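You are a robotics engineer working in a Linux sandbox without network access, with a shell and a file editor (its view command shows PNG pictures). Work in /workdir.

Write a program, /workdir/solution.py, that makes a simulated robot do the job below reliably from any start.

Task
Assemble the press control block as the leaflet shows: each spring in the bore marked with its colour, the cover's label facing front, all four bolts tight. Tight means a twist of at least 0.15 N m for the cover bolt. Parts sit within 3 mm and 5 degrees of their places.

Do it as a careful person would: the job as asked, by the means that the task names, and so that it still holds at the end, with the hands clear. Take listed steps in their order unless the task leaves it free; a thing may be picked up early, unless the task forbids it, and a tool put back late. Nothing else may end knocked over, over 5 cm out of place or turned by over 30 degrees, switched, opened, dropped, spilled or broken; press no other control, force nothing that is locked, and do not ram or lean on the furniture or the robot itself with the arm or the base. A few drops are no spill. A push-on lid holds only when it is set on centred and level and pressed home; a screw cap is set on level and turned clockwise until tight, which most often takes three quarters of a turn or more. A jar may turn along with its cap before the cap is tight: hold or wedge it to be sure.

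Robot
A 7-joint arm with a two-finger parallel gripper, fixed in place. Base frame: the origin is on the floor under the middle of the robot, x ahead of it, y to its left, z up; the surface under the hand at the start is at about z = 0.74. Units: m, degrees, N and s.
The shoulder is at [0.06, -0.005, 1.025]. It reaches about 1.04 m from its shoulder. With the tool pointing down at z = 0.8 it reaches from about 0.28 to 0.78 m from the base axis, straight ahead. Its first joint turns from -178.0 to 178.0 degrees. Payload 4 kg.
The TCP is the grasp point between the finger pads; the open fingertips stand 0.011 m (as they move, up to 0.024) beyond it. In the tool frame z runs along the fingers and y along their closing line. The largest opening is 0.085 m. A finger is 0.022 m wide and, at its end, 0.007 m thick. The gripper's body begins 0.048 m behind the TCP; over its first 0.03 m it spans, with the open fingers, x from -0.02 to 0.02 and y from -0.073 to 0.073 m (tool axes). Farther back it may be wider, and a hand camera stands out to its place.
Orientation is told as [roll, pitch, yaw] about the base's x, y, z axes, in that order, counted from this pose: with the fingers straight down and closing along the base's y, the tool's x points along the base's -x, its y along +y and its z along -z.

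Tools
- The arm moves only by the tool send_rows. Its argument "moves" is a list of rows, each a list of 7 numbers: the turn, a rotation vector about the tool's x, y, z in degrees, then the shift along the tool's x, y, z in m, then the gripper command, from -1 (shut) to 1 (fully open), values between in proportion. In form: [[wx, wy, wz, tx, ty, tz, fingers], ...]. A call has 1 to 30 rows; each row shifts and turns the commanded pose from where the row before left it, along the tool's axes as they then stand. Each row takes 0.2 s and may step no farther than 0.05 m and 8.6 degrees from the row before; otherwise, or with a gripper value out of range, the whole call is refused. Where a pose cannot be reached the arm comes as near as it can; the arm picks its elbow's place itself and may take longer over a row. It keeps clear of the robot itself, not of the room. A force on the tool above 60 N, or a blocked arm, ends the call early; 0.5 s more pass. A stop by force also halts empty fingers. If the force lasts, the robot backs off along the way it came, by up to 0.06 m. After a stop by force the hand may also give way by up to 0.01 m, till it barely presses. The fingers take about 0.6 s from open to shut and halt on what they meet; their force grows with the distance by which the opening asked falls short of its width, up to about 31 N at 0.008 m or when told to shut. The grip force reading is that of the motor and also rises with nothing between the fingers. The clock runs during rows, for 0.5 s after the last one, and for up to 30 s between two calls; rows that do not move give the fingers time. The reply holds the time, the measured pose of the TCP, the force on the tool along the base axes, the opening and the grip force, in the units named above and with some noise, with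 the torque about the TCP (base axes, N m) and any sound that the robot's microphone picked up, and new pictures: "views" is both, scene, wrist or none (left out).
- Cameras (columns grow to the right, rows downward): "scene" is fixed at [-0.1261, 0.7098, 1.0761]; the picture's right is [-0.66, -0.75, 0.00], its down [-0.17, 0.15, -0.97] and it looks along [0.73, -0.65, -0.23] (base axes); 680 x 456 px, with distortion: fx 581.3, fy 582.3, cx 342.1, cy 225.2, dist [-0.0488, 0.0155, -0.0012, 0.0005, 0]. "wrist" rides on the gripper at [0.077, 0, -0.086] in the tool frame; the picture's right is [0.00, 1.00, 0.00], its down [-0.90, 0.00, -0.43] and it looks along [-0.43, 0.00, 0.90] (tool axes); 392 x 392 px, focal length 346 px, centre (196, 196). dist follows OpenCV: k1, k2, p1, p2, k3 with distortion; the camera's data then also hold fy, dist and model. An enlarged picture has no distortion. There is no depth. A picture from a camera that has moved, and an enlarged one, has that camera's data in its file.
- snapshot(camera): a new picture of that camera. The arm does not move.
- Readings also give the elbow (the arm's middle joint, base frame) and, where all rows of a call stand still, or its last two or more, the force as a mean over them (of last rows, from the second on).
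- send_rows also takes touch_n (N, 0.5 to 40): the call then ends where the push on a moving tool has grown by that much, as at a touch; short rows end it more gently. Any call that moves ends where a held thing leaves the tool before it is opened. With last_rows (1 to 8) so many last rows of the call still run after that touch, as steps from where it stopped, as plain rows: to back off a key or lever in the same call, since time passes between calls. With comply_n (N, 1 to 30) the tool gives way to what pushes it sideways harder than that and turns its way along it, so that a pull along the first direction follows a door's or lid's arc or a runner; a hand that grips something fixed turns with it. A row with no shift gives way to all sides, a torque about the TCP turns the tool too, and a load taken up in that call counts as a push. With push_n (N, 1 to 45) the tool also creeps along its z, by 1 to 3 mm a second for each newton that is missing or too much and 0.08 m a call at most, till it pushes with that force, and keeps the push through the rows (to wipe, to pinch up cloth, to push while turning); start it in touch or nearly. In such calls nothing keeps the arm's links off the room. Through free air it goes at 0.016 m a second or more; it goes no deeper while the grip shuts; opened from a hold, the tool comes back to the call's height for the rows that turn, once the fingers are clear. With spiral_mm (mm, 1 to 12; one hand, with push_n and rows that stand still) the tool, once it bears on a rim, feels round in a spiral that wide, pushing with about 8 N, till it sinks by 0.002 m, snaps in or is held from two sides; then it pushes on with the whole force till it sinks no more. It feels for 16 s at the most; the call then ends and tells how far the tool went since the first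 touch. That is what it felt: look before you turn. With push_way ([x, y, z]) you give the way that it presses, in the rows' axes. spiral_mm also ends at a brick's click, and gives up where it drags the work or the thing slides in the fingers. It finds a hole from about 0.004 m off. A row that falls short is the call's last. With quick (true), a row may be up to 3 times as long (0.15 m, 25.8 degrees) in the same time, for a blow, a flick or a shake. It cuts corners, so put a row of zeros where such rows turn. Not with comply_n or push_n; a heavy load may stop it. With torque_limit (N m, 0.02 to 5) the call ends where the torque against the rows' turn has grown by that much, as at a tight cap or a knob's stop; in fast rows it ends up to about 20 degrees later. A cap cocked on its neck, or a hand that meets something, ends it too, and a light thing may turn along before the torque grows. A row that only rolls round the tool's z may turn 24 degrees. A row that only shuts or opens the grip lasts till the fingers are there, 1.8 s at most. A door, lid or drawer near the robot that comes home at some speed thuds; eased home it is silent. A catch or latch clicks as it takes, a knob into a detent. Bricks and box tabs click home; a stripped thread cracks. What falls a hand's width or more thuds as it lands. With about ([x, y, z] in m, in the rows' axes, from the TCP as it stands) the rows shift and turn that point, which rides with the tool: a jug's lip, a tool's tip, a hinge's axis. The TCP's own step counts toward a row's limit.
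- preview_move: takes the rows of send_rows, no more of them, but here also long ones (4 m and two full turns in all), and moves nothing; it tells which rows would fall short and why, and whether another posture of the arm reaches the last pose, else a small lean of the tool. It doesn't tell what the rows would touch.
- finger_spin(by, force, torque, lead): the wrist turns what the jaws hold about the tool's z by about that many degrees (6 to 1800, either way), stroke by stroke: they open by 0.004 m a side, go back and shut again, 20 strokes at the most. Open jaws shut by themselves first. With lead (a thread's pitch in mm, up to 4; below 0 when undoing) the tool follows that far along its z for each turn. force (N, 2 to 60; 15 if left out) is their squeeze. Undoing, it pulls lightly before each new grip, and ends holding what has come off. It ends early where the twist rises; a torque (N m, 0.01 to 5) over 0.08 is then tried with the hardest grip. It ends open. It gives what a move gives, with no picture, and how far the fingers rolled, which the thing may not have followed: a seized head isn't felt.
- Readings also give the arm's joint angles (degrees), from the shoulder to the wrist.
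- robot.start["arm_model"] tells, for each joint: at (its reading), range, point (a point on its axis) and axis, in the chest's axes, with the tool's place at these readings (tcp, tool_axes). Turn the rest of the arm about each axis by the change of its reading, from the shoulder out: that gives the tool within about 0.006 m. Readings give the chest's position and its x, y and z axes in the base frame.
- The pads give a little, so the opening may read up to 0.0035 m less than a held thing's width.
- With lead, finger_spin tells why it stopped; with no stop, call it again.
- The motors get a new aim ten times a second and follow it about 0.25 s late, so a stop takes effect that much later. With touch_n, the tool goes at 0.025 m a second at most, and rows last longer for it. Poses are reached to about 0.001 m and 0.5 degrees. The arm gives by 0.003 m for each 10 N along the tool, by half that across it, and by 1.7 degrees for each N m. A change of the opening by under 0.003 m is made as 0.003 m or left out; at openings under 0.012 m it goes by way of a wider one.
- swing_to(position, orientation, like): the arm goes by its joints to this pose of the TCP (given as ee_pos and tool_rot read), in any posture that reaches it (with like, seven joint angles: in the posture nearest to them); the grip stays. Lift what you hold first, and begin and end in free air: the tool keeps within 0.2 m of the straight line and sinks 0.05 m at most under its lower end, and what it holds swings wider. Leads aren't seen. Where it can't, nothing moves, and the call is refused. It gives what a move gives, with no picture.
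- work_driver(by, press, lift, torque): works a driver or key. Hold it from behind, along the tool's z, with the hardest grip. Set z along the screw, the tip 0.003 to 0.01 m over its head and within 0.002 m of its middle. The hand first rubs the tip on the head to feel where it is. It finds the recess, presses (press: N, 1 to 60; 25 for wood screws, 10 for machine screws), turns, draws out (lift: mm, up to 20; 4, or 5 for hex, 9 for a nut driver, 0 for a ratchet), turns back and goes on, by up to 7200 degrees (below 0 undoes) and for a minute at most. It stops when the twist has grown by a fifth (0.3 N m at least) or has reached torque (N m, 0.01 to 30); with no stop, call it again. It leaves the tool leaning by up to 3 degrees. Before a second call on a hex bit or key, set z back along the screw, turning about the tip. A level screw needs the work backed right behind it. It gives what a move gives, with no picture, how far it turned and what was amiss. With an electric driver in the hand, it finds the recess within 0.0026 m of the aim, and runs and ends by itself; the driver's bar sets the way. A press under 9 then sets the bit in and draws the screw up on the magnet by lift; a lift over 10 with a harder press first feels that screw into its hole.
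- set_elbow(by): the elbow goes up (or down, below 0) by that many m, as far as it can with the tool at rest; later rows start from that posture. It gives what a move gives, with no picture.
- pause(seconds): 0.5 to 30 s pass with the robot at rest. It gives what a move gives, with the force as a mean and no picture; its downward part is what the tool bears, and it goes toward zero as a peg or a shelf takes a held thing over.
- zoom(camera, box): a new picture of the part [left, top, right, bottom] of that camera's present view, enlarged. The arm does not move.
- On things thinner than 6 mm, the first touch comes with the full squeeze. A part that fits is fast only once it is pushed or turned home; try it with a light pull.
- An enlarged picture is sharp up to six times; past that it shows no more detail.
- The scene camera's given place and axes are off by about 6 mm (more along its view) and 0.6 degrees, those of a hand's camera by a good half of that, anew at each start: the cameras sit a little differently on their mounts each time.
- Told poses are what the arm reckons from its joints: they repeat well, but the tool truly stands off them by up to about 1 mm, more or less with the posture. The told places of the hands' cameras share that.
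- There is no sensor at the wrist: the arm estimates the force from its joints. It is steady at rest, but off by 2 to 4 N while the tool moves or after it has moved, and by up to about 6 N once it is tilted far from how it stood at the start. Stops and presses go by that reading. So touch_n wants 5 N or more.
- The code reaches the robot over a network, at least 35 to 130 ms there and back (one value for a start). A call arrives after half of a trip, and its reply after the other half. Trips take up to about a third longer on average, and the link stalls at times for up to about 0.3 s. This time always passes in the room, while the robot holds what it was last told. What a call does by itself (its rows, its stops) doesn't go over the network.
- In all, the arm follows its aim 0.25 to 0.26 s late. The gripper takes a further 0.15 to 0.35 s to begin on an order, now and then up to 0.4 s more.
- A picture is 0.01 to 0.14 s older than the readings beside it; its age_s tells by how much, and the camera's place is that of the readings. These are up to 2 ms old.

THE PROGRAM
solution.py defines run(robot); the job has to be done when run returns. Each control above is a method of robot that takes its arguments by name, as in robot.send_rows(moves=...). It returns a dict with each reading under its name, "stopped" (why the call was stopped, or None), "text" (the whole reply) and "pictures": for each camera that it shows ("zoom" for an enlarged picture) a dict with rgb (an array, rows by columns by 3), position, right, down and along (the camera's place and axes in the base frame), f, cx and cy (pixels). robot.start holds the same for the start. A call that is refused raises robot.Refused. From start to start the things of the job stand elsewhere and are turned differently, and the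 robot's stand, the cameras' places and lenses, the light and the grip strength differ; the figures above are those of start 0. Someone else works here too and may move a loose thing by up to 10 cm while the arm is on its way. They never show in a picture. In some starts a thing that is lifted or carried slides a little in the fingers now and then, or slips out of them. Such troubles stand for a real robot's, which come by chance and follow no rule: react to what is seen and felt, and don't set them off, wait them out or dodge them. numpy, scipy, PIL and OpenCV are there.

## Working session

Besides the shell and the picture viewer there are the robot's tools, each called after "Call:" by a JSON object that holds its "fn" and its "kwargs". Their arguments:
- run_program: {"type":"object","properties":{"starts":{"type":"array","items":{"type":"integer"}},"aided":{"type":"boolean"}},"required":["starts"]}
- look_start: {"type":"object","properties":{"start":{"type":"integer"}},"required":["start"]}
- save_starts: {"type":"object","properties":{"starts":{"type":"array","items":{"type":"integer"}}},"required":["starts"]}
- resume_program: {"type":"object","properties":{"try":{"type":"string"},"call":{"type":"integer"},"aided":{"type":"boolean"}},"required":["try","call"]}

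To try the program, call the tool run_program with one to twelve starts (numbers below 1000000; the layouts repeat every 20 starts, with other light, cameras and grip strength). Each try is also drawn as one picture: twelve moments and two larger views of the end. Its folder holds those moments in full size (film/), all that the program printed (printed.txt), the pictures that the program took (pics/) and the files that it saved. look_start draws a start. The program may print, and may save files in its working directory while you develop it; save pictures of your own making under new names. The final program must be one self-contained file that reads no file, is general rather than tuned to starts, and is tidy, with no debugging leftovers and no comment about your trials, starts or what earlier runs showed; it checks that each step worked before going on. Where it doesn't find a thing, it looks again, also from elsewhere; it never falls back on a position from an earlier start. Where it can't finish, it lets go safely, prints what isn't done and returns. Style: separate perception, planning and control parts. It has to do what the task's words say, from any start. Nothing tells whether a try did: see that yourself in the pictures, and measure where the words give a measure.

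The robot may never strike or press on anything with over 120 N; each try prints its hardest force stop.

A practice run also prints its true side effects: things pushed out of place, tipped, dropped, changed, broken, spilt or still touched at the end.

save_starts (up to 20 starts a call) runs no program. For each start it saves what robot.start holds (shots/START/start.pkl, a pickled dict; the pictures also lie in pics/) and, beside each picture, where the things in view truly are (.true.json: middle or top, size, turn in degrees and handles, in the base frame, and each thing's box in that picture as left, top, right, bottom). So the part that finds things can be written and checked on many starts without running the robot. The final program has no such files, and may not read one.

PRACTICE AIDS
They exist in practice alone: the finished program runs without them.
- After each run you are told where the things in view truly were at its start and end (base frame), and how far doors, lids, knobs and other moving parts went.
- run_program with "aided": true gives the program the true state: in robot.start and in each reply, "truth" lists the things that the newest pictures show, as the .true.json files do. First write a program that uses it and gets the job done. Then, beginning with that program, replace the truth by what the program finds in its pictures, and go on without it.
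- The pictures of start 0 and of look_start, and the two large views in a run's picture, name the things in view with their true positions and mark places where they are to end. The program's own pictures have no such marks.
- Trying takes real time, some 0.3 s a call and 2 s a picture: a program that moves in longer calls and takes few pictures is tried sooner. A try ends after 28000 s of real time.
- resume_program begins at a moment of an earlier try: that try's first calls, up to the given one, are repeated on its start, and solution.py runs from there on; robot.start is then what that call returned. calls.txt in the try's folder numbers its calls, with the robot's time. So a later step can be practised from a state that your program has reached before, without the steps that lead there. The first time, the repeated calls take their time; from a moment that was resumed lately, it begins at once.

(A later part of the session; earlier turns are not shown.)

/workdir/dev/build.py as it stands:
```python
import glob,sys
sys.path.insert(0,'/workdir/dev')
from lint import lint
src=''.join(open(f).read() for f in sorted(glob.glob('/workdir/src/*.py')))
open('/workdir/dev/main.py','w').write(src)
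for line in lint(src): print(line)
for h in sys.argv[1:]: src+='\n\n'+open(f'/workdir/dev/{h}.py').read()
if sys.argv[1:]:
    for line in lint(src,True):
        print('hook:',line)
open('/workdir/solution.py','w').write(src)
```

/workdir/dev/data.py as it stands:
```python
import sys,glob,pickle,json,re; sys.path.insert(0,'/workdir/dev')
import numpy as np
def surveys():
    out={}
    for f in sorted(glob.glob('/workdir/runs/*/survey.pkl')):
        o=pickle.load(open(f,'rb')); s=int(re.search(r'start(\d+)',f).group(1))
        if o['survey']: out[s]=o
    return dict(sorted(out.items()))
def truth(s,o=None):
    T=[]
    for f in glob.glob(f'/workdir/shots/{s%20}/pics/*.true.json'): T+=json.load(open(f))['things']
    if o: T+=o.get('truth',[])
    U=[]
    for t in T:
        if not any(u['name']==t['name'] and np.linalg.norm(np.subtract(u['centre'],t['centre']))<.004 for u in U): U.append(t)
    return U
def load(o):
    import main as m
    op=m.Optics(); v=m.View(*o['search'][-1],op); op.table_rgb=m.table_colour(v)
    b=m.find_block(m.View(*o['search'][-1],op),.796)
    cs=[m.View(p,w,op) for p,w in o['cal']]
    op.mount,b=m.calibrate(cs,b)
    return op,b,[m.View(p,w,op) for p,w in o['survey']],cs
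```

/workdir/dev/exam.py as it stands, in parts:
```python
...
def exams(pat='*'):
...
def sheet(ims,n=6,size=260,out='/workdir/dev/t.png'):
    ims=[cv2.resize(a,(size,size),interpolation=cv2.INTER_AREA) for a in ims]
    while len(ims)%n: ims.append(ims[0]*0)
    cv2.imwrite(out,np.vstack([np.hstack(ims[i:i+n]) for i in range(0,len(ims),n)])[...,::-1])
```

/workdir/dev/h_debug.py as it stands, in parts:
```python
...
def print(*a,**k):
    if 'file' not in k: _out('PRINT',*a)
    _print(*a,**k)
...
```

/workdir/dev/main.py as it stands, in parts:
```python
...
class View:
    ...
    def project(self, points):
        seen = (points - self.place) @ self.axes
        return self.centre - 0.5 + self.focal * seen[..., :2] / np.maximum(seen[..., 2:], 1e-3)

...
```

```bash
cd /workdir; cat dev/exam.py dev/bench_fallen.py dev/h_inject.py dev/h_debug.py; for s in 22 26; do echo == $s; tail -40 runs/046_start$s/trace.txt | cut -c1-220; done
```

```text
from data import *
import cv2, main as m
KINDS={k.name:k for k in m.PARTS_LIST}
NAME={'cage':'valve cage','poppet':'hollow poppet','dowel':'dowel pin','orifice':'brass orifice','bolt':'cover bolt','cover':'control cover',**{f'{c} spring':f'{c} poppet spring' for c in m.COLOURS}}
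def bench_of(d):
    P=lambda s:m.Prism(m.Frame(s[0],s[1]),s[2],s[3])
    return m.Bench(m.Block(*d['block']),d['leaflet'] and m.Leaflet(m.Frame(*d['leaflet'])),d['cover'] and m.Frame(*d['cover']),[P(s) for s in d['racks']],[P(s) for s in d['key']],[m.Part(KINDS[n],t,a) for n,t,a in d['parts']],d['free'],[m.Seat(KINDS[n],h,'') for n,h in d['filled']],d['covered'])
def exams(pat='*'):
    for f in sorted(glob.glob(f'/workdir/runs/{pat}/exam.pkl')):
        for i,e in enumerate(pickle.load(open(f,'rb'))):
            op=m.Optics(*e['optics']); e['id']=f.split('/')[-2]+':%d'%i
            e['V']=[m.View(p,w,op) for p,w in e['views']]; e['B']=bench_of(e['bench']); e['K']=KINDS.get(e['kind'])
            T=[t for t in e['truth'] if NAME[e['kind']] in t['name']]
            e['T']=min(T,key=lambda t:np.linalg.norm(t['centre']-e['near'])) if T else None
            if e['T'] and np.linalg.norm(e['T']['centre']-e['near'])>.06: e['T']=None
            yield e
def sheet(ims,n=6,size=260,out='/workdir/dev/t.png'):
    ims=[cv2.resize(a,(size,size),interpolation=cv2.INTER_AREA) for a in ims]
    while len(ims)%n: ims.append(ims[0]*0)
    cv2.imwrite(out,np.vstack([np.hstack(ims[i:i+n]) for i in range(0,len(ims),n)])[...,::-1])
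from exam import *
import time, main_old as old, importlib
part=int(sys.argv[1]); log=[]
m.trace=lambda *w,**v: log.append((w[0],v)); olog=[]
old.trace=lambda *w,**v: olog.append((w[0],v))
def oldrun(e):
    op=old.Optics(*e['optics']); V=[old.View(p,w,op) for p,w in e['views']]; d=e['bench']
    K={k.name:k for k in old.PARTS_LIST}; P=lambda s:old.Prism(old.Frame(s[0],s[1]),s[2],s[3])
    B=old.Bench(old.Block(*d['block']),d['leaflet'] and old.Leaflet(old.Frame(*d['leaflet'])),d['cover'] and old.Frame(*d['cover']),[P(s) for s in d['racks']],[P(s) for s in d['key']],[old.Part(K[n],t,a) for n,t,a in d['parts']],d['free'],[old.Seat(K[n],h,'') for n,h in d['filled']],d['covered'])
    return old.find_fallen(V,B,K[e['kind']],e['near'])
def desc(p,T):
    if not p: return 'NONE'
    return 'tilt %.0f '%p.tilt+(str(np.round((p.middle-T['centre'])*1000).astype(int).tolist()) if T else 'at '+str(np.round(p.middle*1000).astype(int).tolist()))
for i,e in enumerate(exams(sys.argv[2])):
    if i%2!=part or not e['K']: continue
    try:
        if e["K"].look!="grey" and not re.search("start(26|23:1[4-7])",e["id"]) or m.find_standing(e["V"],e["B"],e["K"],e["near"]): continue
    except Exception as x: print(e['id'],x); continue
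    log.clear(); olog.clear(); p=m.find_fallen(e['V'],e['B'],e['K'],e['near']); q=oldrun(e); T=e['T']
    f=[v for w,v in log if w=='fallen']
    print(e['id'].replace('_start',':'),e['kind'],'T',T and T.get('tilt'),'| old',desc(q,T),'%.2f'%max([v['score']+.06*(w=='flat') for w,v in olog if 'score' in v]+[0]),'| new',desc(p,T),*['%.2f/%.2f'%(v['best'],v['in_view']) for v in f],flush=True)
import random as _rnd
_R=_rnd.Random(); _I={'arm':False,'done':set()}
_P={'cover':INJECT_COVER,'part':INJECT_PART}
_send=Arm.send
def _send2(self,rows,**o):
    if _I['arm'] and len(rows)>3 and _S['job'].held:
        _I['arm']=False
        k=_R.randint(max(2,int(len(rows)*INJECT_FROM)),len(rows)); rows=rows[:k+1]
        self.fingers=self.finger_command(self.opening+.012)
        rows=[r if i<k-1 else r[:6]+[self.fingers] for i,r in enumerate(rows)]+self.still_rows(2)
        try: _send(self,rows,**o)
        except Dropped: pass
        _out('INJECT',np.round(self.place,3),'beside %.0f'%(1000*_S['job'].bench.block.solid.beside(self.place)))
        raise Dropped('let go on purpose')
    return _send(self,rows,**o)
Arm.send=_send2
def _wrap(name,key):
    f=getattr(Job,name)
    def g(self,*a):
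        _S['job']=self; _I['arm']=False
        if not _I['done']: _R.seed(str(self.arm.robot.start['pictures']['scene']['position'])); _I['done'].add(0)
        r=f(self,*a)
        if (name,a) not in _I['done']:
            _I['done'].add((name,a)); _I['arm']=_R.random()<_P[key]
        return r
    setattr(Job,name,g)
_wrap('fetch','part'); _wrap('fetch_cover','cover')
import time as _time, traceback as _tb
_S={'truth':[],'t':0,'n':0,'t0':_time.time()}
_NAME={'cage':'valve cage','poppet':'hollow poppet','dowel':'dowel pin','orifice':'brass orifice','bolt':'cover bolt','tight bolt':'cover bolt','cover':'control cover','key':'key',**{f'{c} spring':f'{c} poppet spring' for c in COLOURS}}
_log=open('trace.txt','w'); _q=open('joints.txt','w')
def _out(*a):
    print('%.0f p%d'%(_S['t'],_S['n']),*a,file=_log,flush=True)
def trace(*words,**values):
    extra=''
    if words[0] in('HAND','SEAT') and _S['truth']:
        T=[t for t in _S['truth'] if _NAME[words[1]] in t['name']]
        if T:
            top=values['top']/1000; t=min(T,key=lambda t:np.linalg.norm(t['centre']-top))
            L=next((k.length for k in (CAGE,POPPET,DOWEL,ORIFICE,BOLT,*SPRINGS.values()) if words[1].endswith(k.name)),.062 if words[1]=='key' else .032)
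            d=(np.array(t['centre'])+UP*L/2-top)@turn_z(values.get('heading',0))*1000
            extra='TRUE d=%s tilt=%s yaw=%s'%(np.round(d,1).tolist(),t.get('tilt'),t.get('yaw'))
    if words[0]=='EXAM' and _S['truth']:
        T=[t for t in _S['truth'] if _NAME[words[1]] in t['name']]
        if T:
            t=min(T,key=lambda t:np.linalg.norm(t['centre']-values.get('mid',values['near'])/1000))
            extra='TRUE %s tilt=%s yaw=%s'%(t['centre'],t.get('tilt'),t.get('yaw'))
    _out(*words,*['%s=%s'%(k,np.round(np.array(v,float),2).tolist()) for k,v in values.items()],extra)
class _Spy:
    def __init__(s,r):
        s.r=r; s.start=dict(r.start); s.Refused=r.Refused
        if 'wrist' not in s.start.get('pictures',{}): s.start['pictures']=r.snapshot(camera='wrist')['pictures']
    def __getattr__(s,name):
        f=getattr(s.r,name)
        def call(**k):
            r=f(**k)
            if r.get('pictures'): _S['n']+=1; _S['truth']=r.get('truth') or []
            _S['t']=r.get('time',_S['t'])
            if 'joint angles' in r: _q.write('%.1f %s %s %s\n'%(_S['t'],name,r['ee_pos'],r['joint angles'])); _q.flush()
            if r.get('stopped') and ('as was asked' not in r['stopped'] or 'torque_limit' in k): _out('STOP',name,r['stopped'],r.get('ee_pos'),r.get('grip_width'))
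            for key in r:
                if 'sound' in key or 'heard' in key: _out('SOUND',key,r[key])
            return r
        return call
import pickle as _pk
_identify=identify; _ex=[]
def _pic(v): return dict(rgb=v.rgb.astype(np.uint8),f=v.focal,cx=v.centre[0],cy=v.centre[1],position=v.told_place,right=v.told_axes[:,0],down=v.told_axes[:,1],along=v.told_axes[:,2])
def _plain(b):
    P=lambda s:(s.frame.origin,s.frame.yaw,s.half,s.radius)
    return dict(block=(b.block.origin,b.block.yaw,b.block.bore_y),leaflet=b.leaflet and (b.leaflet.frame.origin,b.leaflet.frame.yaw),cover=b.cover and (b.cover.origin,b.cover.yaw),racks=[P(s) for s in b.racks],key=[P(s) for s in b.key],parts=[(p.kind.name,p.top,p.axis) for p in b.parts],filled=[(s.kind.name,s.hole) for s in b.filled],covered=b.covered,free=b.free)
def identify(views,bench,kind,near):
    _ex.append(dict(views=[(_pic(v),v.opening) for v in views],optics=(_S['arm'].optics.mount,_S['arm'].optics.table_rgb),bench=_plain(bench),kind=kind.name,near=near,truth=_S['truth'],t=_S['t']))
    _pk.dump(_ex,open('exam.pkl','wb'))
    return _identify(views,bench,kind,near)
_init=Arm.__init__
def _init2(self,robot): _init(self,robot); _S['arm']=self
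Arm.__init__=_init2
_attempt=Job.attempt; _states=[]
def _attempt2(self,name,*a):
    if self.bench:
        _states.append(dict(name=name,t=_S['t'],optics=(self.arm.optics.mount,self.arm.optics.table_rgb),bench=_plain(self.bench),bias=self.arm.bias))
        _pk.dump(_states,open('states.pkl','wb'))
    _out('STEP',name)
    return _attempt(self,name,*a)
Job.attempt=_attempt2
_run=run
_print=print
def print(*a,**k):
    if 'file' not in k: _out('PRINT',*a)
    _print(*a,**k)
def run(robot):
    try: _run(_Spy(robot))
    except Exception: _print(_tb.format_exc()[-900:]); _out(_tb.format_exc())
    _print('sim %.0f real %.0f pics %d'%(_S['t'],_time.time()-_S['t0'],_S['n']))
== 22
505 p83 SOUND heard thud
505 p83 INJECT [ 0.58  -0.107  0.893] beside -42
505 p83 PRINT blue spring: let go on purpose
512 p84 block moved=[0.76, -0.16, 0.0] yaw=-0.02 
538 p96 body cost=57.37 at=[456.93, -315.39, 761.53] angles=[145.16, 2.29, -2.57] 
538 p96 stock 7 [('blue spring', [0.741, -0.159])] 
538 p96 lead blue spring best=0.66 at=[745.05, -146.6, 746.15] 
538 p96 lead blue spring best=0.56 at=[742.09, -173.6, 746.15] 
559 p98 elbow q=[-72.0, 66.2, -66.4, 94.0, 32.2, 20.9, 41.7] to=[-45.5, 45.8, -12.4, 95.1, -70.0, 38.1, 122.7] 
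560 p99 standing blue spring level=740.15 share=0.19 foot=0.0 look=1.0 
560 p99 free blue spring score=0.75 tilt=85.22 mid=[743.48, -158.64, 747.18] 
560 p99 flat blue spring score=0.75 level=740.15 
560 p99 fallen best=0.81 in_view=0.99 
560 p99 EXAM blue spring views=3.0 near=[740.57, -158.6, 778.15] mid=[743.69, -158.73, 746.15] tilt=90.0 az=85.26 TRUE [0.744, -0.158, 0.746] tilt=90 yaw=175.0
560 p99 PRINT blue spring: no blue spring is seen where the fingers have room
575 p100 block moved=[-0.18, -0.22, 0.0] yaw=0.06 
601 p112 body cost=54.27 at=[456.7, -315.68, 761.14] angles=[144.87, 0.24, -1.01] 
601 p112 stock 7 [('blue spring', [0.741, -0.159])] 
601 p112 lead blue spring best=0.65 at=[744.98, -146.64, 746.15] 
601 p112 lead blue spring best=0.59 at=[742.05, -173.65, 746.15] 
622 p114 elbow q=[-68.8, 60.5, -57.2, 94.4, 5.8, 17.8, 63.3] to=[-42.0, 45.2, -7.0, 95.2, -73.1, 40.9, 123.8] 
623 p115 standing blue spring level=740.15 share=0.25 foot=0.0 look=1.0 
623 p115 free blue spring score=0.74 tilt=85.94 mid=[743.4, -158.47, 746.98] 
623 p115 flat blue spring score=0.74 level=740.15 
623 p115 fallen best=0.8 in_view=0.99 
623 p115 EXAM blue spring views=3.0 near=[740.51, -158.65, 778.15] mid=[743.56, -158.56, 746.15] tilt=90.0 az=-94.54 TRUE [0.744, -0.158, 0.746] tilt=90 yaw=175.0
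623 p115 PRINT blue spring: no blue spring is seen where the fingers have room
637 p116 block moved=[0.06, 0.02, 0.0] yaw=0.01 
663 p128 body cost=54.74 at=[456.64, -315.65, 761.09] angles=[144.93, 0.23, -0.75] 
663 p128 stock 7 [('blue spring', [0.741, -0.159])] 
663 p128 lead blue spring best=0.65 at=[745.06, -146.57, 746.15] 
663 p128 lead blue spring best=0.6 at=[742.14, -173.58, 746.15] 
683 p130 elbow q=[-68.2, 59.8, -55.6, 93.8, 0.4, 18.9, 68.1] to=[-46.8, 46.2, -14.8, 94.7, -67.4, 36.8, 120.5] 
684 p131 standing blue spring level=740.15 share=0.07 foot=0.0 look=1.0 
684 p131 free blue spring score=0.74 tilt=86.92 mid=[743.1, -158.37, 747.0] 
684 p131 flat blue spring score=0.73 level=740.15 
684 p131 fallen best=0.79 in_view=0.99 
684 p131 EXAM blue spring views=3.0 near=[740.6, -158.59, 778.15] mid=[743.2, -158.47, 746.15] tilt=90.0 az=85.57 TRUE [0.744, -0.158, 0.746] tilt=90 yaw=175.0
684 p131 PRINT blue spring: no blue spring is seen where the fingers have room
693 p131 PRINT Not done: blue spring, orifice, dowel 1, dowel 2, cover, bolt 1, bolt 2, bolt 3, bolt 4
== 26
1299 p241 standing dowel level=795.75 share=0.37 foot=0.0 look=1.0 
1299 p241 free dowel score=0.33 tilt=166.5 mid=[583.03, 2.54, 828.07] 
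1299 p241 flat dowel score=0.05 level=739.75 
1299 p241 flat dowel score=0.16 level=795.75 
1299 p241 fallen best=0.33 in_view=1.0 
1299 p241 EXAM dowel views=3.0 near=[580.36, -24.78, 810.75] TRUE [0.606, 0.085, 0.811] tilt=0 yaw=176.0
1305 p242 seated dowel share=0.26 height=8.49 slope=2.16 
1305 p242 SEAT dowel top=[596.69, 78.17, 809.75] TRUE d=[9.3, 6.8, 16.2] tilt=0 yaw=176.0
1306 p243 seated dowel share=0.08 height=7.98 slope=2.18 
1306 p243 SEAT dowel top=[564.51, 22.27, 809.75] TRUE d=[41.5, 62.7, 16.2] tilt=0 yaw=176.0
1310 p244 locate dowel share=1.0 moved=[-0.08, 0.24, 0.0] painted=1.0 
1310 p244 plan dowel 1 lean=10.0 roll=0.0 top=[720.17, -319.24, 769.75] 
1322 p244 took width=9.9 short=0.0 
1327 p245 HAND dowel top=[596.1, 77.51, 861.28] heading=268.29 TRUE d=[0.5, -0.1, -0.3] tilt=0 yaw=60.0
1327 p245 marks n=1.0 shift=[-0.38, -0.02, 0.0] 
1332 p245 insert short=19.09 entry=-11.25 force=[-1.5, -0.1, 0.9] 
1334 p246 HAND dowel top=[595.95, 78.49, 861.64] heading=268.29 TRUE d=[0.5, 0.1, 0.4] tilt=1 yaw=60.0
1334 p246 marks n=1.0 shift=[0.08, 0.46, 0.0] 
1337 p246 insert short=19.53 entry=-11.67 force=[-0.7, -0.6, 2.9] 
1339 p247 HAND dowel top=[596.69, 78.64, 861.87] heading=268.34 TRUE d=[0.7, -0.7, 0.1] tilt=0 yaw=61.0
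1339 p247 marks n=1.0 shift=[-0.08, 0.01, 0.0] 
1342 p247 insert short=18.86 entry=-10.99 force=[1.2, -1.6, 0.6] 
1344 p248 HAND dowel top=[596.29, 79.27, 861.92] heading=268.34 TRUE d=[0.3, -0.3, 0.1] tilt=0 yaw=60.0
1344 p248 marks n=1.0 shift=[0.3, -0.34, 0.0] 
1350 p248 insert short=19.03 entry=-11.19 force=[-1.0, -1.7, 1.5] 
1352 p249 HAND dowel top=[596.87, 78.66, 862.48] heading=268.3 TRUE d=[0.7, -0.9, -0.5] tilt=0 yaw=60.0
1352 p249 marks n=1.0 shift=[-0.04, 0.12, 0.0] 
1358 p249 insert short=19.19 entry=-11.34 force=[-1.2, -0.9, 2.2] 
1360 p250 HAND dowel top=[595.7, 79.55, 861.8] heading=268.31 TRUE d=[0.6, -0.7, 0.2] tilt=0 yaw=61.0
1360 p250 marks n=1.0 shift=[-0.25, -0.2, 0.0] 
1365 p250 insert short=18.9 entry=-11.04 force=[-0.2, 0.2, 2.0] 
1367 p251 HAND dowel top=[596.58, 77.9, 861.68] heading=268.3 TRUE d=[0.9, -0.6, 0.3] tilt=0 yaw=61.0
1367 p251 marks n=1.0 shift=[0.2, 0.46, 0.0] 
1373 p251 insert short=19.48 entry=-11.62 force=[-0.5, 0.6, 1.6] 
1375 p252 HAND dowel top=[596.39, 78.46, 860.72] heading=268.34 TRUE d=[0.5, -0.4, 0.3] tilt=0 yaw=61.0
1375 p252 marks n=1.0 shift=[-0.01, -0.31, 0.0] 
1378 p252 insert short=18.72 entry=-10.85 force=[-1.3, -0.5, 0.7] 
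1378 p252 PRINT dowel 1: it does not go into its hole
1390 p252 set down short=0.0 
1397 p252 PRINT Not done: dowel 1, dowel 2, cover, bolt 1, bolt 2, bolt 3, bolt 4
```

```bash
cd /workdir; cat src/g_plan.py | sed -n 1,400p
```

```text
# ---- Clearance ----

ROOMY, CRAMPED = 6 * MM, 1.5 * MM
FINGER_GAP, RELEASE_GAP = 4 * MM, 3 * MM
LEAST_ENTRY = 5 * MM
TRAVEL_HEIGHT = 0.07    # of the lowest point of hand and load: over every loose part
LEANS = (0, 10, 18, 25, 31, 37, 43)


@lru_cache(maxsize=256)
def hand_spheres(opening):
    """Spheres that cover the hand, as rows of x, y, z and radius in the tool's frame."""
    spheres = [(x, side * y, z, 0) for low, high in finger_boxes(opening) for side in (1, -1)
               for x, y, z in product(*map(np.linspace, low, high, (5, 2, 6)))]
    for half, z in ((opening / 2 + 0.031, -0.048), (max(0.066, opening / 2 + 0.031), -0.065)):
        spheres += [(x, y, z, 0) for x in (-0.02, 0, 0.02) for y in np.linspace(-half, half, 11)]
    link = np.linspace((opening / 2 + 0.0255, fingertip(opening) - 0.051), (0.06, fingertip(opening) - 0.096), 8)
    spheres += [(x, side * y, z, 0.0075) for x in (-0.007, 0.007) for side in (1, -1) for y, z in link]
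    spheres += [(0, 0, z, 0.05) for z in (-0.12, -0.16, -0.2, -0.25, -0.31)]
    return np.array(spheres + [(0.083, 0, -0.098, 0.033), (0.05, 0, -0.125, 0.025)])


def cover_spheres(cover):
    width, length, height = COVER_SIZE
    return np.array([(*cover.point(x, y, z), 0) for y in np.linspace(-length / 2, length / 2, 13)
                     for x in (-width / 2, 0, width / 2) for z in (0, -height)])


@dataclass
class Grasp:
    """How a thing is taken: the pose, the thing's width and spheres, and the fingers' gap to it."""
    pose: Pose
    width: float
    spheres: np.ndarray
    gap: float = FINGER_GAP
    grip: Grip = None
    play: float = 0.0   # how much farther the fingers may close as they turn the thing

    @property
    def held_spheres(self):
        """The thing's spheres in the tool's frame."""
        return np.c_[(self.spheres[:, :3] - self.pose.place) @ self.pose.axes, self.spheres[:, 3]]


def clearance(poses, spheres, solids, table):
    """For each pose, how near the spheres come to the solids or the table."""
    points = np.array([pose.place + spheres[:, :3] @ pose.axes.T for pose in poses])
    gaps = points[..., 2] - table
    for solid in solids:
        gaps = np.minimum(gaps, solid.distance(points))
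    return (gaps - spheres[:, 3]).min(axis=1)


def with_room(bench, poses, spheres):
    """Those of the poses that keep well clear of everything."""
    return [pose for pose in poses if pose and
            clearance([pose], spheres, bench.solids(), bench.block.table)[0] > 0.02]


def in_sight(pose, opening, point, radius):
    """Whether the camera sees a disc at that point past the fingers and what they hold."""
    rim = (point + arc(radius + 3 * MM, count=8).points - pose.place) @ pose.axes
    seen = (rim - CAMERA_PLACE) @ CAMERA_AXES
    rays = CAMERA_PLACE + np.linspace(0.2, 1, 60)[:, None, None] * (rim - CAMERA_PLACE)
    rays[..., 1] = np.abs(rays[..., 1])
    return np.all(np.abs(seen[:, :2]) < 0.49 * seen[:, 2:]) and not any(
        np.all((rays >= (low[0], 0, low[2])) & (rays <= high), axis=-1).any()
        for low, high in finger_boxes(opening))


# ---- Routes ----

def polar(pose):
    """Bearing, radius and height about the shoulder, then the wrist's roll and the lean."""
    natural = natural_heading(pose.place)
    return np.array([natural - 180, flat_distance(pose.place, SHOULDER), pose.place[2],
                     pose.heading - natural, pose.lean])


def from_polar(angle, radius, z, roll, lean):
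    return Pose(SHOULDER * (1, 1, 0) + turn_z(angle) @ (radius, 0, z), angle + 180 + roll, lean)


def eased(pose):
    """The pose, leaning less if the arm cannot take it as it is."""
    poses = (replace(pose, lean=pose.lean - np.copysign(by, pose.lean))
             for by in np.arange(0, abs(pose.lean), 4))
    return next(filter(reachable, poses), pose)


def sweep(start, goal):
    """Poses on the arc about the shoulder from one pose to the other."""
    count = int(max(np.linalg.norm(goal.place - start.place) / 0.042,
                    np.linalg.norm(goal.angles - start.angles) / 7)) + 1
    between = np.linspace(polar(start), polar(goal), count + 1)[1:-1]
    return [eased(from_polar(*values)) for values in between] + [goal]


def climb(pose, height, widest):
    """Poses that lead straight up from the pose, then in or out as far as the reach demands."""
    poses = [pose.at_height(z) for z in np.arange(pose.place[2], height, 0.01)]
    poses = [pose for pose in poses if reachable(pose, slack=5 * MM)][-1:]
    angle, radius, z, roll, lean = polar(pose)
    for shift in sorted(np.arange(-50, 30) * 0.01, key=abs):
        top = from_polar(angle, min(radius, widest) + shift, max(z, height), roll, lean)
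        if reachable(top):
            return poses + [top] if shift or widest < radius else [top]
    return poses + [pose.at_height(max(z, height))]


def plan_route(bench, start, goal, spheres):
    """Poses that lead up, over everything on the bench and down to the goal."""
    solids, table = bench.solids(), bench.block.table
    ends = clearance([start, goal], spheres, solids, table)
    enough = np.clip(ends.min() - MM, 7 * MM, 0.012)
    if np.linalg.norm(goal.place - start.place) < 0.12:
        direct = [start.toward(goal, share) for share in np.linspace(0, 1, 12)]
        if clearance(direct, spheres, solids, table).min() > enough and all(map(reachable, direct[1:])):
            return [goal]
    hanging = np.array([np.max(spheres[:, 3] - spheres[:, :3] @ pose.axes[2]) for pose in (start, goal)])
    best = (-np.inf, None)
    for lift, widest in ((0, 1), (0.035, 1), (0.07, 1), (0.07, 0.62), (0.07, 0.48), (0.14, 0.48),
                         (0.22, 1), (0.22, 0.42)):
        up, down = (climb(pose, table + TRAVEL_HEIGHT + lift + hang, widest)
                    for pose, hang in zip((start, goal), hanging))
        across = up + sweep(up[-1], down[-1]) + down[-2::-1]
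        stations = [a.toward(b, share) for a, b in zip(across, across[1:]) for share in (0, 0.5, 1)]
        room = clearance(stations, spheres, solids, table).min()
        room -= 0.004 * sum(not reachable(pose, slack=8 * MM) for pose in across)
        route = across[:1] + across + [goal]    # the doubled pose keeps the corner from being cut
        if room > 0.012:
            return route
        if room > best[0]:
            best = room, route
    return best[1]


# ---- Grasps and placings ----

def headings_at(place, step=10):
    return natural_heading(place) + np.arange(-130, 131, step)


def roll_of(pose):
    return abs(pose.heading - natural_heading(pose.place))


def top_grip(width, depth, lean, ahead=0.0):
    """The grip whose pads cover `depth` of an upright thing, `ahead` of its middle."""
    along = Pose(UP, 0, lean).axes[:, 2]
    pads = fingertip(width) - depth / 2 * np.cos(np.radians(lean))
    return Grip(lean, pads * along + (ahead, 0, depth / 2))


def workable(pose, rise):
    """Whether the arm takes the pose and can go straight up from it."""
    return roll_of(pose) < HEADING_LIMIT and all(
        reachable(pose.moved(UP * z), most_roll=WRIST_ROLL_LIMIT) for z in (0, rise))


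def barred(bench, pose):
    """Whether the hand has been stopped before on its way down to much the same pose."""
    return any(flat_distance(pose.place, other.place) < 0.015 and abs(pose.lean - other.lean) < 12
               and abs(wrap(pose.heading - other.heading)) < 18 for other in bench.blocked)


def cramp_cost(room):
    return (2 * np.maximum(ROOMY - room, 0) + 0.1 * np.maximum(0.02 - room, 0)) / MM


def plan_placing(bench, seat, grip):
    """The heading for putting the part in, how far over its seat it is let go, and the cost."""
    block, kind = bench.block, seat.kind
    top, width = seat.top(block), 2 * kind.radius
    spheres = hand_spheres(width + 2 * RELEASE_GAP)
    solids = [solid for solid in bench.solids() if solid.distance(top) < 0.13]
    highest = block.origin[2] + kind.mouth + kind.length - LEAST_ENTRY - top[2]
    drops = np.linspace(MM, min(highest, 0.024), 8)
    best = None
    for heading in headings_at(top):
        hover = grip.pose(seat.hover(block), heading)
        if not (reachable(hover) and reachable(grip.pose(top, heading))):
            continue
        if kind is not BOLT and not any(in_sight(hover, width, block.mark(colour), MARK_RADIUS)
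                                        for colour in COLOURS):
            continue
        room = clearance([grip.pose(top + UP * drop, heading) for drop in drops],
                         spheres, solids, block.table)
        askew = abs(wrap(2 * (heading - block.yaw - 90))) / 2
        costs = ((0.3 * drops + 1.5 * np.maximum(2.5 * MM - room, 0)) / MM
                 + 0.03 * askew + 0.01 * roll_of(hover))
        for drop, cost in zip(drops[room > MM], costs[room > MM]):
            if best is None or cost < best[2]:
                best = heading, drop, cost
    return best


def grasps_of(bench, part):
    """For each grip that has room at the part: its cost, its best heading and the grip."""
    kind, width = part.kind, 2 * part.kind.radius
    others = replace(bench, parts=[other for other in bench.parts if other is not part])
    solids = [solid for solid in others.solids() if solid.distance(part.top) < 0.2]
    spheres = hand_spheres(width + 2 * FINGER_GAP)
    for aheads in ((0,), (4 * MM, -4 * MM, 7 * MM, -7 * MM)):
        roomy = False
        for lean, ahead in product(LEANS, aheads):
            grip = top_grip(width, kind.grip_depth, lean, ahead)
            poses = [grip.pose(part.top, heading) for heading in headings_at(part.top)]
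            poses = [pose for pose in poses if workable(pose, 0.07)]
            if not poses:
                continue
            room = clearance(poses, spheres, solids, bench.block.table)
            costs = (cramp_cost(room) + [0.015 * roll_of(pose) for pose in poses]
                     + [30 * barred(bench, pose) for pose in poses] + 0.12 * lean + 0.5 * abs(ahead) / MM)
            best = np.argmin(costs)
            roomy |= room[best] > ROOMY and lean >= 18
            if room[best] > CRAMPED:
                yield costs[best], poses[best].heading, grip
        if roomy:
            return


def plan_transfer(bench, seat, parts):
    """The one of these parts that is best taken for the seat, its grasp's heading and the grip."""
    grasps = sorted(((*grasp, part) for part in parts for grasp in grasps_of(bench, part)),
                    key=lambda grasp: grasp[0])
    bench = replace(bench, parts=[other for other in bench.parts if other not in parts])
    placings, least, best = {}, np.inf, None
    for cost, heading, grip, part in grasps:
        if cost + 1 > least:
            break
        key = (grip.lean, *grip.offset)
        if key not in placings:
            placings[key] = plan_placing(bench, seat, grip)
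        if placings[key] and cost + placings[key][2] < least:
            least, best = cost + placings[key][2], (part, heading, grip)
    return best


def look_pose(bench, part, heading, grip):
    """The pose straight over the grasp, with the fingers clear of anything that may stand there."""
    rise = max(0.022, bench.block.table + 0.065 - part.top[2]) + part.kind.grip_depth
    return grip.pose(part.top + UP * rise, heading)


def assembly_seats(block):
    """The seats of what goes under the cover, in the leaflet's order."""
    bores = [((0.0, block.bore_y[colour]), colour) for colour in COLOURS]
    return ([Seat(kind, hole, f"{kind.name} in the {colour} bore")
             for kind in (CAGE, POPPET) for hole, colour in bores]
            + [Seat(SPRINGS[colour], hole, f"{colour} spring") for hole, colour in bores]
            + [Seat(ORIFICE, ORIFICE_HOLE, "orifice")]
            + [Seat(DOWEL, hole, f"dowel {number}") for number, hole in enumerate(DOWEL_HOLES, 1)])


def bolt_seats():
    """The bolts' seats, crosswise."""
    return [Seat(BOLT, hole, f"bolt {number}") for number, hole in enumerate(BOLT_HOLES, 1)]


def plan_cover(bench):
    """The grip for the cover and the tool's heading from the cover's yaw; None if there is no room."""
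    cover, block = bench.cover, bench.block
    seat = block.point(0, 0, COVER_SIZE[2])
    solids = replace(bench, cover=None).solids()
    best = None
    for lean, turn in product((0, 10, 18, 25, -10), (90, -90)):
        grip = top_grip(COVER_SIZE[0], 0.02, lean, ahead=3 * MM)
        take = unwound(grip.pose(cover.origin, cover.yaw + turn))
        put = unwound(grip.pose(seat, block.yaw + turn))
        if not (reachable(take) and reachable(take.moved(UP * 0.08)) and roll_of(take) < 165
                and workable(put, 0.06)):
            continue
        for gap in (7 * MM, 3 * MM):
            room = clearance([take], hand_spheres(COVER_SIZE[0] + 2 * gap), solids, block.table)[0]
            cost = 0.2 * abs(lean) + 0.03 * roll_of(take) + (2 * max(ROOMY - room, 0) - gap / 2) / MM
            if room > CRAMPED and (best is None or cost < best[0]):
                best = cost, grip, turn, gap
    return best and best[1:]


def side_views(bench, cover):
    """Views from which one of the cover's long sides is seen, the easiest first."""
    poses = []
    for turn, lean in product(range(0, 360, 20), (0, 12, 40, 52)):
        pose = unwound(viewpoint(cover.point(0, 0, -0.016), 0.27, cover.yaw + turn, lean))
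        facing = abs(pose.axes @ CAMERA_ALONG @ turn_z(cover.yaw)[:, 0])
        if facing > 0.2 and workable(pose, 0):
            poses.append((0.004 * roll_of(pose) - min(facing, 0.4), pose))
    return with_room(bench, [pose for _, pose in sorted(poses, key=lambda entry: entry[0])],
                     hand_spheres(FULL_OPENING))


# ---- Laying a fallen cover right ----

PIVOT_PLACE = 72 * MM   # from the cover's middle; taken there, it swings in the fingers
PIVOT_RADIUS = PIVOT_PLACE + COVER_SIZE[1] / 2
PIVOT_DEPTH = 12 * MM
TOPPLING_CANT = 48.0
PUSHING_WIDTH = 18 * MM


def cover_grasps(bench, places):
    """The grasps that have room across the cover at those places along it, each with its place."""
    cover, solids = Slant(**vars(bench.cover)), replace(bench, cover=None).solids()
    width, height = cover_section(cover)
    for depth, gap, lean, turn, along in product((0.023, 0.014), (0.01, 3 * MM), (0, 12, -12, 24, -24),
                                                 (90, -90), places):
        top = cover.point(0, along, -COVER_SIZE[2] / 2) + replace(cover, roll=0).axes[:, 2] * height / 2
        grip = top_grip(width, depth, lean)
        pose = Pose(np.zeros(3), cover.yaw + turn, lean - np.sign(turn) * cover.pitch)
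        pose = unwound(pose.moved(top - grip.top(pose)))
        grasp = Grasp(pose, width + 6 * MM, cover_spheres(cover), gap, grip, play=6 * MM)
        if (roll_of(pose) < 160 and reachable(pose) and reachable(pose.moved(UP * 0.05))
                and not barred(bench, pose)
                and clearance([pose], hand_spheres(grasp.width + 2 * gap), solids, bench.block.table) > MM):
            yield grasp, along * np.sign(turn)


def cover_sites(bench):
    """Level frames on the table, with x along them, over bare table for the cover's whole length."""
    spots = np.array([spot for spot, _ in bench.free])
    for spot, _ in sorted(bench.free, key=lambda free: -free[1]):
        for twist in (0, 45, -45, 90, -90) if 0.38 < flat_distance(spot, SHOULDER) < 0.6 else ():
            site = Frame(spot, natural_heading(spot) + twist)
            if all(np.linalg.norm(spots - site.point(x, 0), axis=1).min() < 0.02 for x in (-0.13, 0, 0.13)):
                yield site


def plan_laying_flat(bench):
    """The cover's grasp, the pose that lays it flat on free table, and its frame there; or None.

    A cover on its side is set down tipped past its balance.
    """
    solids, (width, height) = replace(bench, cover=None).solids(), cover_section(bench.cover)
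    for grasp, _ in islice(cover_grasps(bench, [0]), 8):
        spheres = np.vstack([hand_spheres(grasp.width + 0.02), grasp.held_spheres])
        for site, side in product(islice(cover_sites(bench), 300), (1, -1) if height > width else (0,)):
            pose = grasp.grip.pose(site.point(0, side * (width + height) / 2, height - MM), site.yaw)
            pose = pose.turned_about(site.point(0, side * height / 2), cant=side * TOPPLING_CANT)
            if workable(pose, 0.08) and clearance([pose], spheres, solids, -np.inf) > 0.025:
                return grasp, pose, Frame(site.point(0, 0, COVER_SIZE[2]), site.yaw - 90)
    return None


def hanging(grasp):
    """The grasp at the cover's end, lifted until the cover hangs from it."""
    pose = grasp.pose.moved(UP * PIVOT_RADIUS)
    pivot = grasp.grip.top(pose) - UP * PIVOT_DEPTH
    spheres = [(*pivot - UP * depth, 0.035) for depth in np.linspace(0, PIVOT_RADIUS - 0.03, 6)]
    return replace(grasp, pose=pose, spheres=np.array(spheres))


def plan_turning_over(bench):
    """The grasp at an end of the cover, the poses that lay it over from hanging, and its frame then.

    The hand leans and runs level, which leaves the cover's foot behind, and sinks on an arc about it.
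    """
    solids, angles = replace(bench, cover=None).solids(), np.radians(np.arange(0, 83, 7.5))
    path = [(-0.04, PIVOT_RADIUS), *PIVOT_RADIUS * np.c_[np.sin(angles), np.cos(angles)]]
    for grasp, along in islice(cover_grasps(bench, (PIVOT_PLACE, -PIVOT_PLACE)), 12):
        way = -np.sign(along)
        for site in islice(cover_sites(bench), 300) if reachable(hanging(grasp).pose) else ():
            pivots = [site.point(way * (x - COVER_SIZE[1] / 2), 0, z) for x, z in path]
            poses = [grasp.grip.pose(pivot + UP * PIVOT_DEPTH, site.yaw).turned_about(
                pivot, lean=grasp.pose.lean + way * 25 * (pivot - site.origin)[2] / PIVOT_RADIUS)
                for pivot in pivots]
            strip = np.array([site.point(way * x, 0) for x in np.arange(-0.13, 0.08, 0.02)])
            if (workable(poses[0], 0.07) and all(workable(pose, 0.04) for pose in poses[1::3])
                    and min(solid.distance(strip).min() for solid in solids) > 0.05
                    and clearance(poses, hand_spheres(FULL_OPENING), solids, -np.inf).min() > 0.015):
                return grasp, poses, Frame(site.point(0, 0, COVER_SIZE[2]), site.yaw - 90)
    return None


def plan_pushing(bench):
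    """The two ends of a stroke with which the fingertips push the cover lengthwise; or None."""
    cover, solids, table = bench.cover, replace(bench, cover=None).solids(), bench.block.table
    tip, body = top_grip(PUSHING_WIDTH, 0, 0), cover_spheres(cover)[:, :3]

    def room(shift):
        return np.min([solid.distance(body + shift) for solid in solids], axis=0).clip(max=0.04)

    ways = sorted(np.outer((1, -1), turn_z(cover.yaw)[:, 1]), key=lambda way: -room(0.1 * way).mean())
    for length, way, turn, lean in product((0.1, 0.06), ways, (90, -90), (0, 15, -15)):
        behind = np.r_[(cover.origin - way * (COVER_SIZE[1] / 2 + 0.025))[:2], table + 0.02]
        start = unwound(tip.pose(behind, cover.yaw + turn).turned_about(behind, lean=lean))
        stroke = [start.moved(way * length * share) for share in np.linspace(0, 1, 5)]
        if (workable(stroke[0], 0.05) and workable(stroke[-1], 0.05)
                and room(way * length).min() > min(room(0).min(), 0) - 4 * MM
                and clearance(stroke, hand_spheres(PUSHING_WIDTH), solids, table).min() > CRAMPED):
            return stroke[0], stroke[-1]
    return None


# ---- Standing a fallen part up ----

TURNING_LEANS = (-25, -20, -10, 0, 15, 30, 45, 65, 70)
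LEAST_COVER = 6 * MM
```

```bash
cd /workdir; grep -n "INJECT" runs/046_start26/trace.txt | tail -2; awk '$1>=1150 && $1<=1300' runs/046_start26/trace.txt | cut -c1-200 | head -70
```

```text
136:564 p100 INJECT [0.589 0.081 0.893] beside -33
197:801 p132 INJECT [0.596 0.079 0.874] beside -26
1150 p206 insert short=19.12 entry=-11.28 force=[-1.6, -1.6, -0.1] 
1152 p207 HAND dowel top=[596.08, 79.02, 861.19] heading=268.32 TRUE d=[0.0, -0.1, 0.8] tilt=0 yaw=60.0
1152 p207 marks n=1.0 shift=[0.03, -0.03, 0.0] 
1157 p207 insert short=19.08 entry=-11.22 force=[-1.2, -0.4, 0.7] 
1159 p208 HAND dowel top=[596.26, 78.37, 861.06] heading=268.31 TRUE d=[0.4, -0.2, -0.1] tilt=1 yaw=60.0
1159 p208 marks n=1.0 shift=[0.21, 0.0, 0.0] 
1162 p208 insert short=19.15 entry=-11.29 force=[-1.8, -1.3, 3.0] 
1164 p209 HAND dowel top=[597.04, 78.14, 861.9] heading=268.31 TRUE d=[0.1, -0.0, 0.1] tilt=0 yaw=60.0
1164 p209 marks n=1.0 shift=[-0.06, 0.06, 0.0] 
1170 p209 insert short=19.7 entry=-11.84 force=[-1.2, -0.5, 1.0] 
1171 p210 HAND dowel top=[596.48, 79.46, 862.3] heading=268.32 TRUE d=[0.5, -0.5, 0.7] tilt=0 yaw=60.0
1171 p210 marks n=1.0 shift=[0.08, 0.16, 0.0] 
1174 p210 insert short=18.6 entry=-10.75 force=[-0.9, -0.4, 0.4] 
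1175 p210 PRINT dowel 1: it does not go into its hole
1185 p210 set down short=0.0 
1196 p211 block moved=[0.2, -0.43, 0.0] yaw=0.02 
1223 p223 body cost=211.19 at=[516.9, -162.92, 758.23] angles=[5.45, -0.21, 1.98] 
1223 p223 stock 4 [('dowel', [0.719, -0.32])] 
1223 p223 lead dowel best=0.81 at=[719.44, -320.22, 769.75] 
1244 p225 elbow q=[-80.4, 68.2, -64.8, 87.1, 30.4, 23.1, 43.9] to=[-52.9, 48.9, -7.0, 88.5, -70.4, 40.6, 119.0] 
1246 p226 standing dowel level=739.75 share=0.9 foot=0.0 look=1.0 
1246 p226 EXAM dowel views=3.0 near=[719.44, -320.22, 769.75] mid=[720.25, -319.47, 754.75] tilt=0.0 az=0.0 TRUE [0.719, -0.319, 0.755] tilt=0 yaw=-54.0
1258 p229 standing dowel level=739.75 share=0.91 foot=0.0 look=1.0 
1258 p229 EXAM dowel views=3.0 near=[719.44, -320.22, 769.75] TRUE [0.719, -0.319, 0.755] tilt=0 yaw=-54.0
1267 p232 standing dowel level=739.75 share=0.24 foot=0.0 look=1.0 
1267 p232 standing dowel level=795.75 share=0.42 foot=0.0 look=0.0 
1267 p232 free dowel score=0.3 tilt=158.62 mid=[582.53, 97.56, 820.44] 
1267 p232 flat dowel score=0.03 level=739.75 
1267 p232 flat dowel score=0.15 level=795.75 
1267 p232 fallen best=0.3 in_view=1.0 
1267 p232 EXAM dowel views=3.0 near=[580.83, 125.22, 810.75] TRUE [0.606, 0.085, 0.811] tilt=0 yaw=176.0
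1278 p235 standing dowel level=739.75 share=0.19 foot=0.0 look=1.0 
1278 p235 standing dowel level=795.75 share=0.46 foot=0.0 look=1.0 
1278 p235 free dowel score=0.31 tilt=22.8 mid=[585.09, 98.15, 828.8] 
1278 p235 flat dowel score=0.04 level=739.75 
1278 p235 flat dowel score=0.22 level=795.75 
1278 p235 fallen best=0.31 in_view=1.0 
1278 p235 EXAM dowel views=3.0 near=[580.68, 75.22, 810.75] TRUE [0.606, 0.085, 0.811] tilt=0 yaw=176.0
1288 p238 standing dowel level=739.75 share=0.2 foot=0.0 look=1.0 
1288 p238 standing dowel level=795.75 share=0.36 foot=0.0 look=1.0 
1288 p238 free dowel score=0.31 tilt=173.36 mid=[582.05, 3.13, 826.17] 
1288 p238 flat dowel score=0.04 level=739.75 
1288 p238 flat dowel score=0.13 level=795.75 
1288 p238 fallen best=0.31 in_view=1.0 
1288 p238 EXAM dowel views=3.0 near=[580.52, 25.22, 810.75] TRUE [0.606, 0.085, 0.811] tilt=0 yaw=176.0
1299 p241 standing dowel level=739.75 share=0.26 foot=0.0 look=1.0 
1299 p241 standing dowel level=795.75 share=0.37 foot=0.0 look=1.0 
1299 p241 free dowel score=0.33 tilt=166.5 mid=[583.03, 2.54, 828.07] 
1299 p241 flat dowel score=0.05 level=739.75 
1299 p241 flat dowel score=0.16 level=795.75 
1299 p241 fallen best=0.33 in_view=1.0 
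1299 p241 EXAM dowel views=3.0 near=[580.36, -24.78, 810.75] TRUE [0.606, 0.085, 0.811] tilt=0 yaw=176.0
```

```bash
cd /workdir; sed -n 400,526p src/g_plan.py
```

```text
def close_views(bench, target):
    """Up to three views of the target from different sides, the open and steep ones first."""
    def cost(pose):
        sight = target - np.outer(np.linspace(0, 0.2, 80), pose.axes @ CAMERA_ALONG)
        gaps = np.min([solid.distance(sight) for solid in bench.bodies()], axis=0)
        hidden = gaps.min() < min(gaps[0], 8 * MM) - MM
        return abs(pose.lean - NADIR_LEAN) + 0.05 * roll_of(pose) + 100 * hidden

    poses = [viewpoint(target, 0.24, natural_heading(target) + twist, lean)
             for twist in (0, -40, 40, -80, 80, -120, 120) for lean in (NADIR_LEAN, 0, 12, 38, 50, 62)]
    chosen = []
    for pose in sorted(with_room(bench, filter(reachable, poses), hand_spheres(FULL_OPENING)), key=cost):
        ray = pose.axes @ CAMERA_ALONG
        if all(ray @ other.axes @ CAMERA_ALONG < np.cos(np.radians(23)) for other in chosen):
            chosen.append(pose)
    return chosen[:3]


def crosswise_grasps(part):
    """Grasps across the part: each with its cost and the lean for setting the part down.

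    The part is set down upright if the hand can turn that far, and lying otherwise.
    """
    kind, width, spheres = part.kind, 2 * part.kind.radius, part.spheres
    depths = np.arange(0.5 * MM, kind.length, MM)
    depths = depths[kind.radius_at(depths) == kind.radius]
    azimuths = [bearing(part.axis)] if 3 < part.tilt < 177 else range(0, 360, 30)
    for side, lean, tilt in product((1, -1), TURNING_LEANS, (0, kind.lying_tilt)):
        down = lean + side * (part.tilt - tilt)
        poses = [unwound(Pose(part.middle, azimuth + 90 + 90 * side, lean)) for azimuth in azimuths]
        if not TURNING_LEANS[0] - 1 < down < TURNING_LEANS[-1] + 2:
            continue
        axis = part.axis @ poses[0].axes
        across = np.array([-axis[2], 0, axis[0]]) * np.copysign(1, axis[0])
        for depth, beyond in product(np.arange(0, kind.length + MM, 4 * MM), np.arange(-6, 11, 1.5) * MM):
            top = (0, 0, fingertip(width)) + depth * axis - beyond * across
            x, _, z = (top - np.outer(depths, axis)).T
            held, firm = (depths[(np.abs(x) < 0.0105) & (np.abs(fingertip(width) - 0.014 - z) < half)]
                          for half in (0.013, 0.0105))
            if len(held) * MM >= LEAST_COVER and min(top[2], top[2] - kind.length * axis[2]) > -0.032:
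                cost = (20 * (tilt > 0) + sum(0.25 * max(16 - len(some), 0) for some in (held, firm))
                        + 0.02 * abs(lean) + 0.08 * abs(held.mean() - kind.length / 2) / MM)
                for pose in poses:
                    grasp = Grasp(replace(pose, place=part.top - pose.axes @ top), width, spheres)
                    yield cost + 0.02 * roll_of(pose), grasp, down


def oblique_grasps(part):
    """Grasps from any side, which only serve to carry a lying part into the open."""
    skin, spheres = part.skin - part.middle, part.spheres
    for heading, lean in product(headings_at(part.middle, 13), (0, 15, -15, 30, 45)):
        axes = Pose(UP, heading, lean).axes
        x, y, z = (skin @ axes).T
        endwise = abs(part.axis @ axes[:, 1])
        for ahead in np.arange(-24, 25, 3) * MM:
            between, held = (np.abs(x - ahead) < half for half in (0.014, 0.008))
            if held.mean() < 0.15:
                continue
            width = np.ptp(y[between])
            play = (width - 2 * part.kind.foot_radius) * (endwise < 0.97)
            for beyond in (1.5 * MM, 3 * MM, 5 * MM, 8 * MM):
                place = (ahead, y[between].min() + width / 2, z[held].mean() + beyond - fingertip(width - play))
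                cost = (36 + 0.05 * abs(lean) + (0.25 * abs(ahead) - 0.5 * beyond) / MM
                        + 16 * endwise * np.sqrt(1 - min(endwise, 1) ** 2))
                yield cost, Grasp(Pose(part.middle + axes @ place, heading, lean), width, spheres, play=play), lean


def carried(part, taken, pose):
    """The part that was taken at one pose, with the tool at another."""
    turn = pose.axes @ taken.axes.T
    return Part(part.kind, pose.place + turn @ (part.top - taken.place), turn @ part.axis)


def resting_pose(part, taken, spot, heading, lean):
    """The pose at which the part, as it was taken, rests on that spot."""
    pose = Pose(spot, heading, lean)
    moved = carried(part, taken, pose)
    return pose.moved(np.r_[(spot - moved.middle)[:2], spot[2] - moved.lowest])


def plan_setting_down(bench, part, grasp, lean):
    """The nearest pose with that lean that sets the held part on free table; None if there is none.

    A part that is laid down must leave room for the grasp that stands it up.
    """
    solids, spheres = bench.solids(), hand_spheres(round(grasp.width + 2 * FINGER_GAP, 3))
    spots = [(spot, min(room, *(solid.distance(spot) for solid in solids), 0.08))
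             for spot, room in bench.free if 0.4 + 0.06 * (lean > 40) < flat_distance(spot, SHOULDER) < 0.59]
    for spot, room in sorted(spots, key=lambda free: flat_distance(free[0], part.top) - 6 * free[1])[:60]:
        poses = [resting_pose(part, grasp.pose, spot, heading, lean) for heading in headings_at(spot, 26)]
        for pose in sorted(poses, key=lambda pose: abs(roll_of(pose) - 1.5 * max(lean, 0))):
            moved, needed = carried(part, grasp.pose, pose), [pose]
            if moved.tilt > 10:
                needed.append(unwound(Pose(moved.top + UP * 0.012, bearing(moved.axis) + 180, -25)))
            if (room > 0.04 and all(workable(each, 0.06) and roll_of(each) < 125 for each in needed)
                    and clearance(needed, spheres, solids, -np.inf).min() > 0.015):
                return pose
    return None


def plan_righting(bench, part):
    """The grasp and the pose of release that stand the part on free table, or bring that nearer."""
    bench = replace(bench, parts=[other for other in bench.parts if other is not part])
    table = bench.block.table
    solids = [solid for solid in bench.solids() if solid.distance(part.top) < 0.3]
    ends = [part, part.reversed()] if part.kind.ends_alike else [part]
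    options = [(*option, end) for end in ends for option in crosswise_grasps(end)]
    if 30 < part.tilt < 150:
        options += [(*option, part) for option in oblique_grasps(part)]
    hopeless = set()
    for _, grasp, lean, end in sorted(options, key=lambda option: option[0] + 60 * barred(bench, option[1].pose)):
        pose, shut = grasp.pose, hand_spheres(round(grasp.width - grasp.play, 3))
        down = resting_pose(end, pose, np.r_[0, 0, table], 0, lean)
        if (round(lean) in hopeless or clearance([pose, down], shut, [], table).min() < 0.7 * MM
                or not workable(pose, 0.05) or clearance([pose], shut, solids, -np.inf)[0] < 0.5 * MM):
            continue
        for gap in (FINGER_GAP, 2 * MM):
            if clearance([pose], hand_spheres(round(grasp.width + 2 * gap, 3)), solids, -np.inf)[0] > MM:
                if down := plan_setting_down(bench, end, grasp, lean):
                    return replace(grasp, gap=gap), down
                hopeless.add(round(lean))
                break
    return None
```

```bash
cd /workdir; python3 dev/build.py h_debug h_loose h_cfg h_inject >/dev/null; cd dev; cat > t_26.py <<'E'
from exam import *
E=[e for e in exams('046_start26') if e['T'] and e['kind']=='dowel' and e['T']['centre'][2]>.8]
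print([(e['id'],np.round(e['near'],3)) for e in E])
ims=[]
for e in E[-3:-1]:
    for v in e['V']:
        im=v.rgb.astype(np.uint8).copy()
        p=v.project(np.array(e['T']['centre'])+m.UP*.015)
        cv2.circle(im,tuple(int(x) for x in p),3,(255,0,0),1)
        ims.append(im)
sheet(ims,3,400)
E
python3 t_26.py
```

```text
[('046_start26:8', array([0.581, 0.125, 0.811])), ('046_start26:9', array([0.581, 0.075, 0.811])), ('046_start26:14', array([0.581, 0.125, 0.811])), ('046_start26:15', array([0.581, 0.075, 0.811])), ('046_start26:20', array([0.581, 0.125, 0.811])), ('046_start26:21', array([0.581, 0.075, 0.811]))]
```

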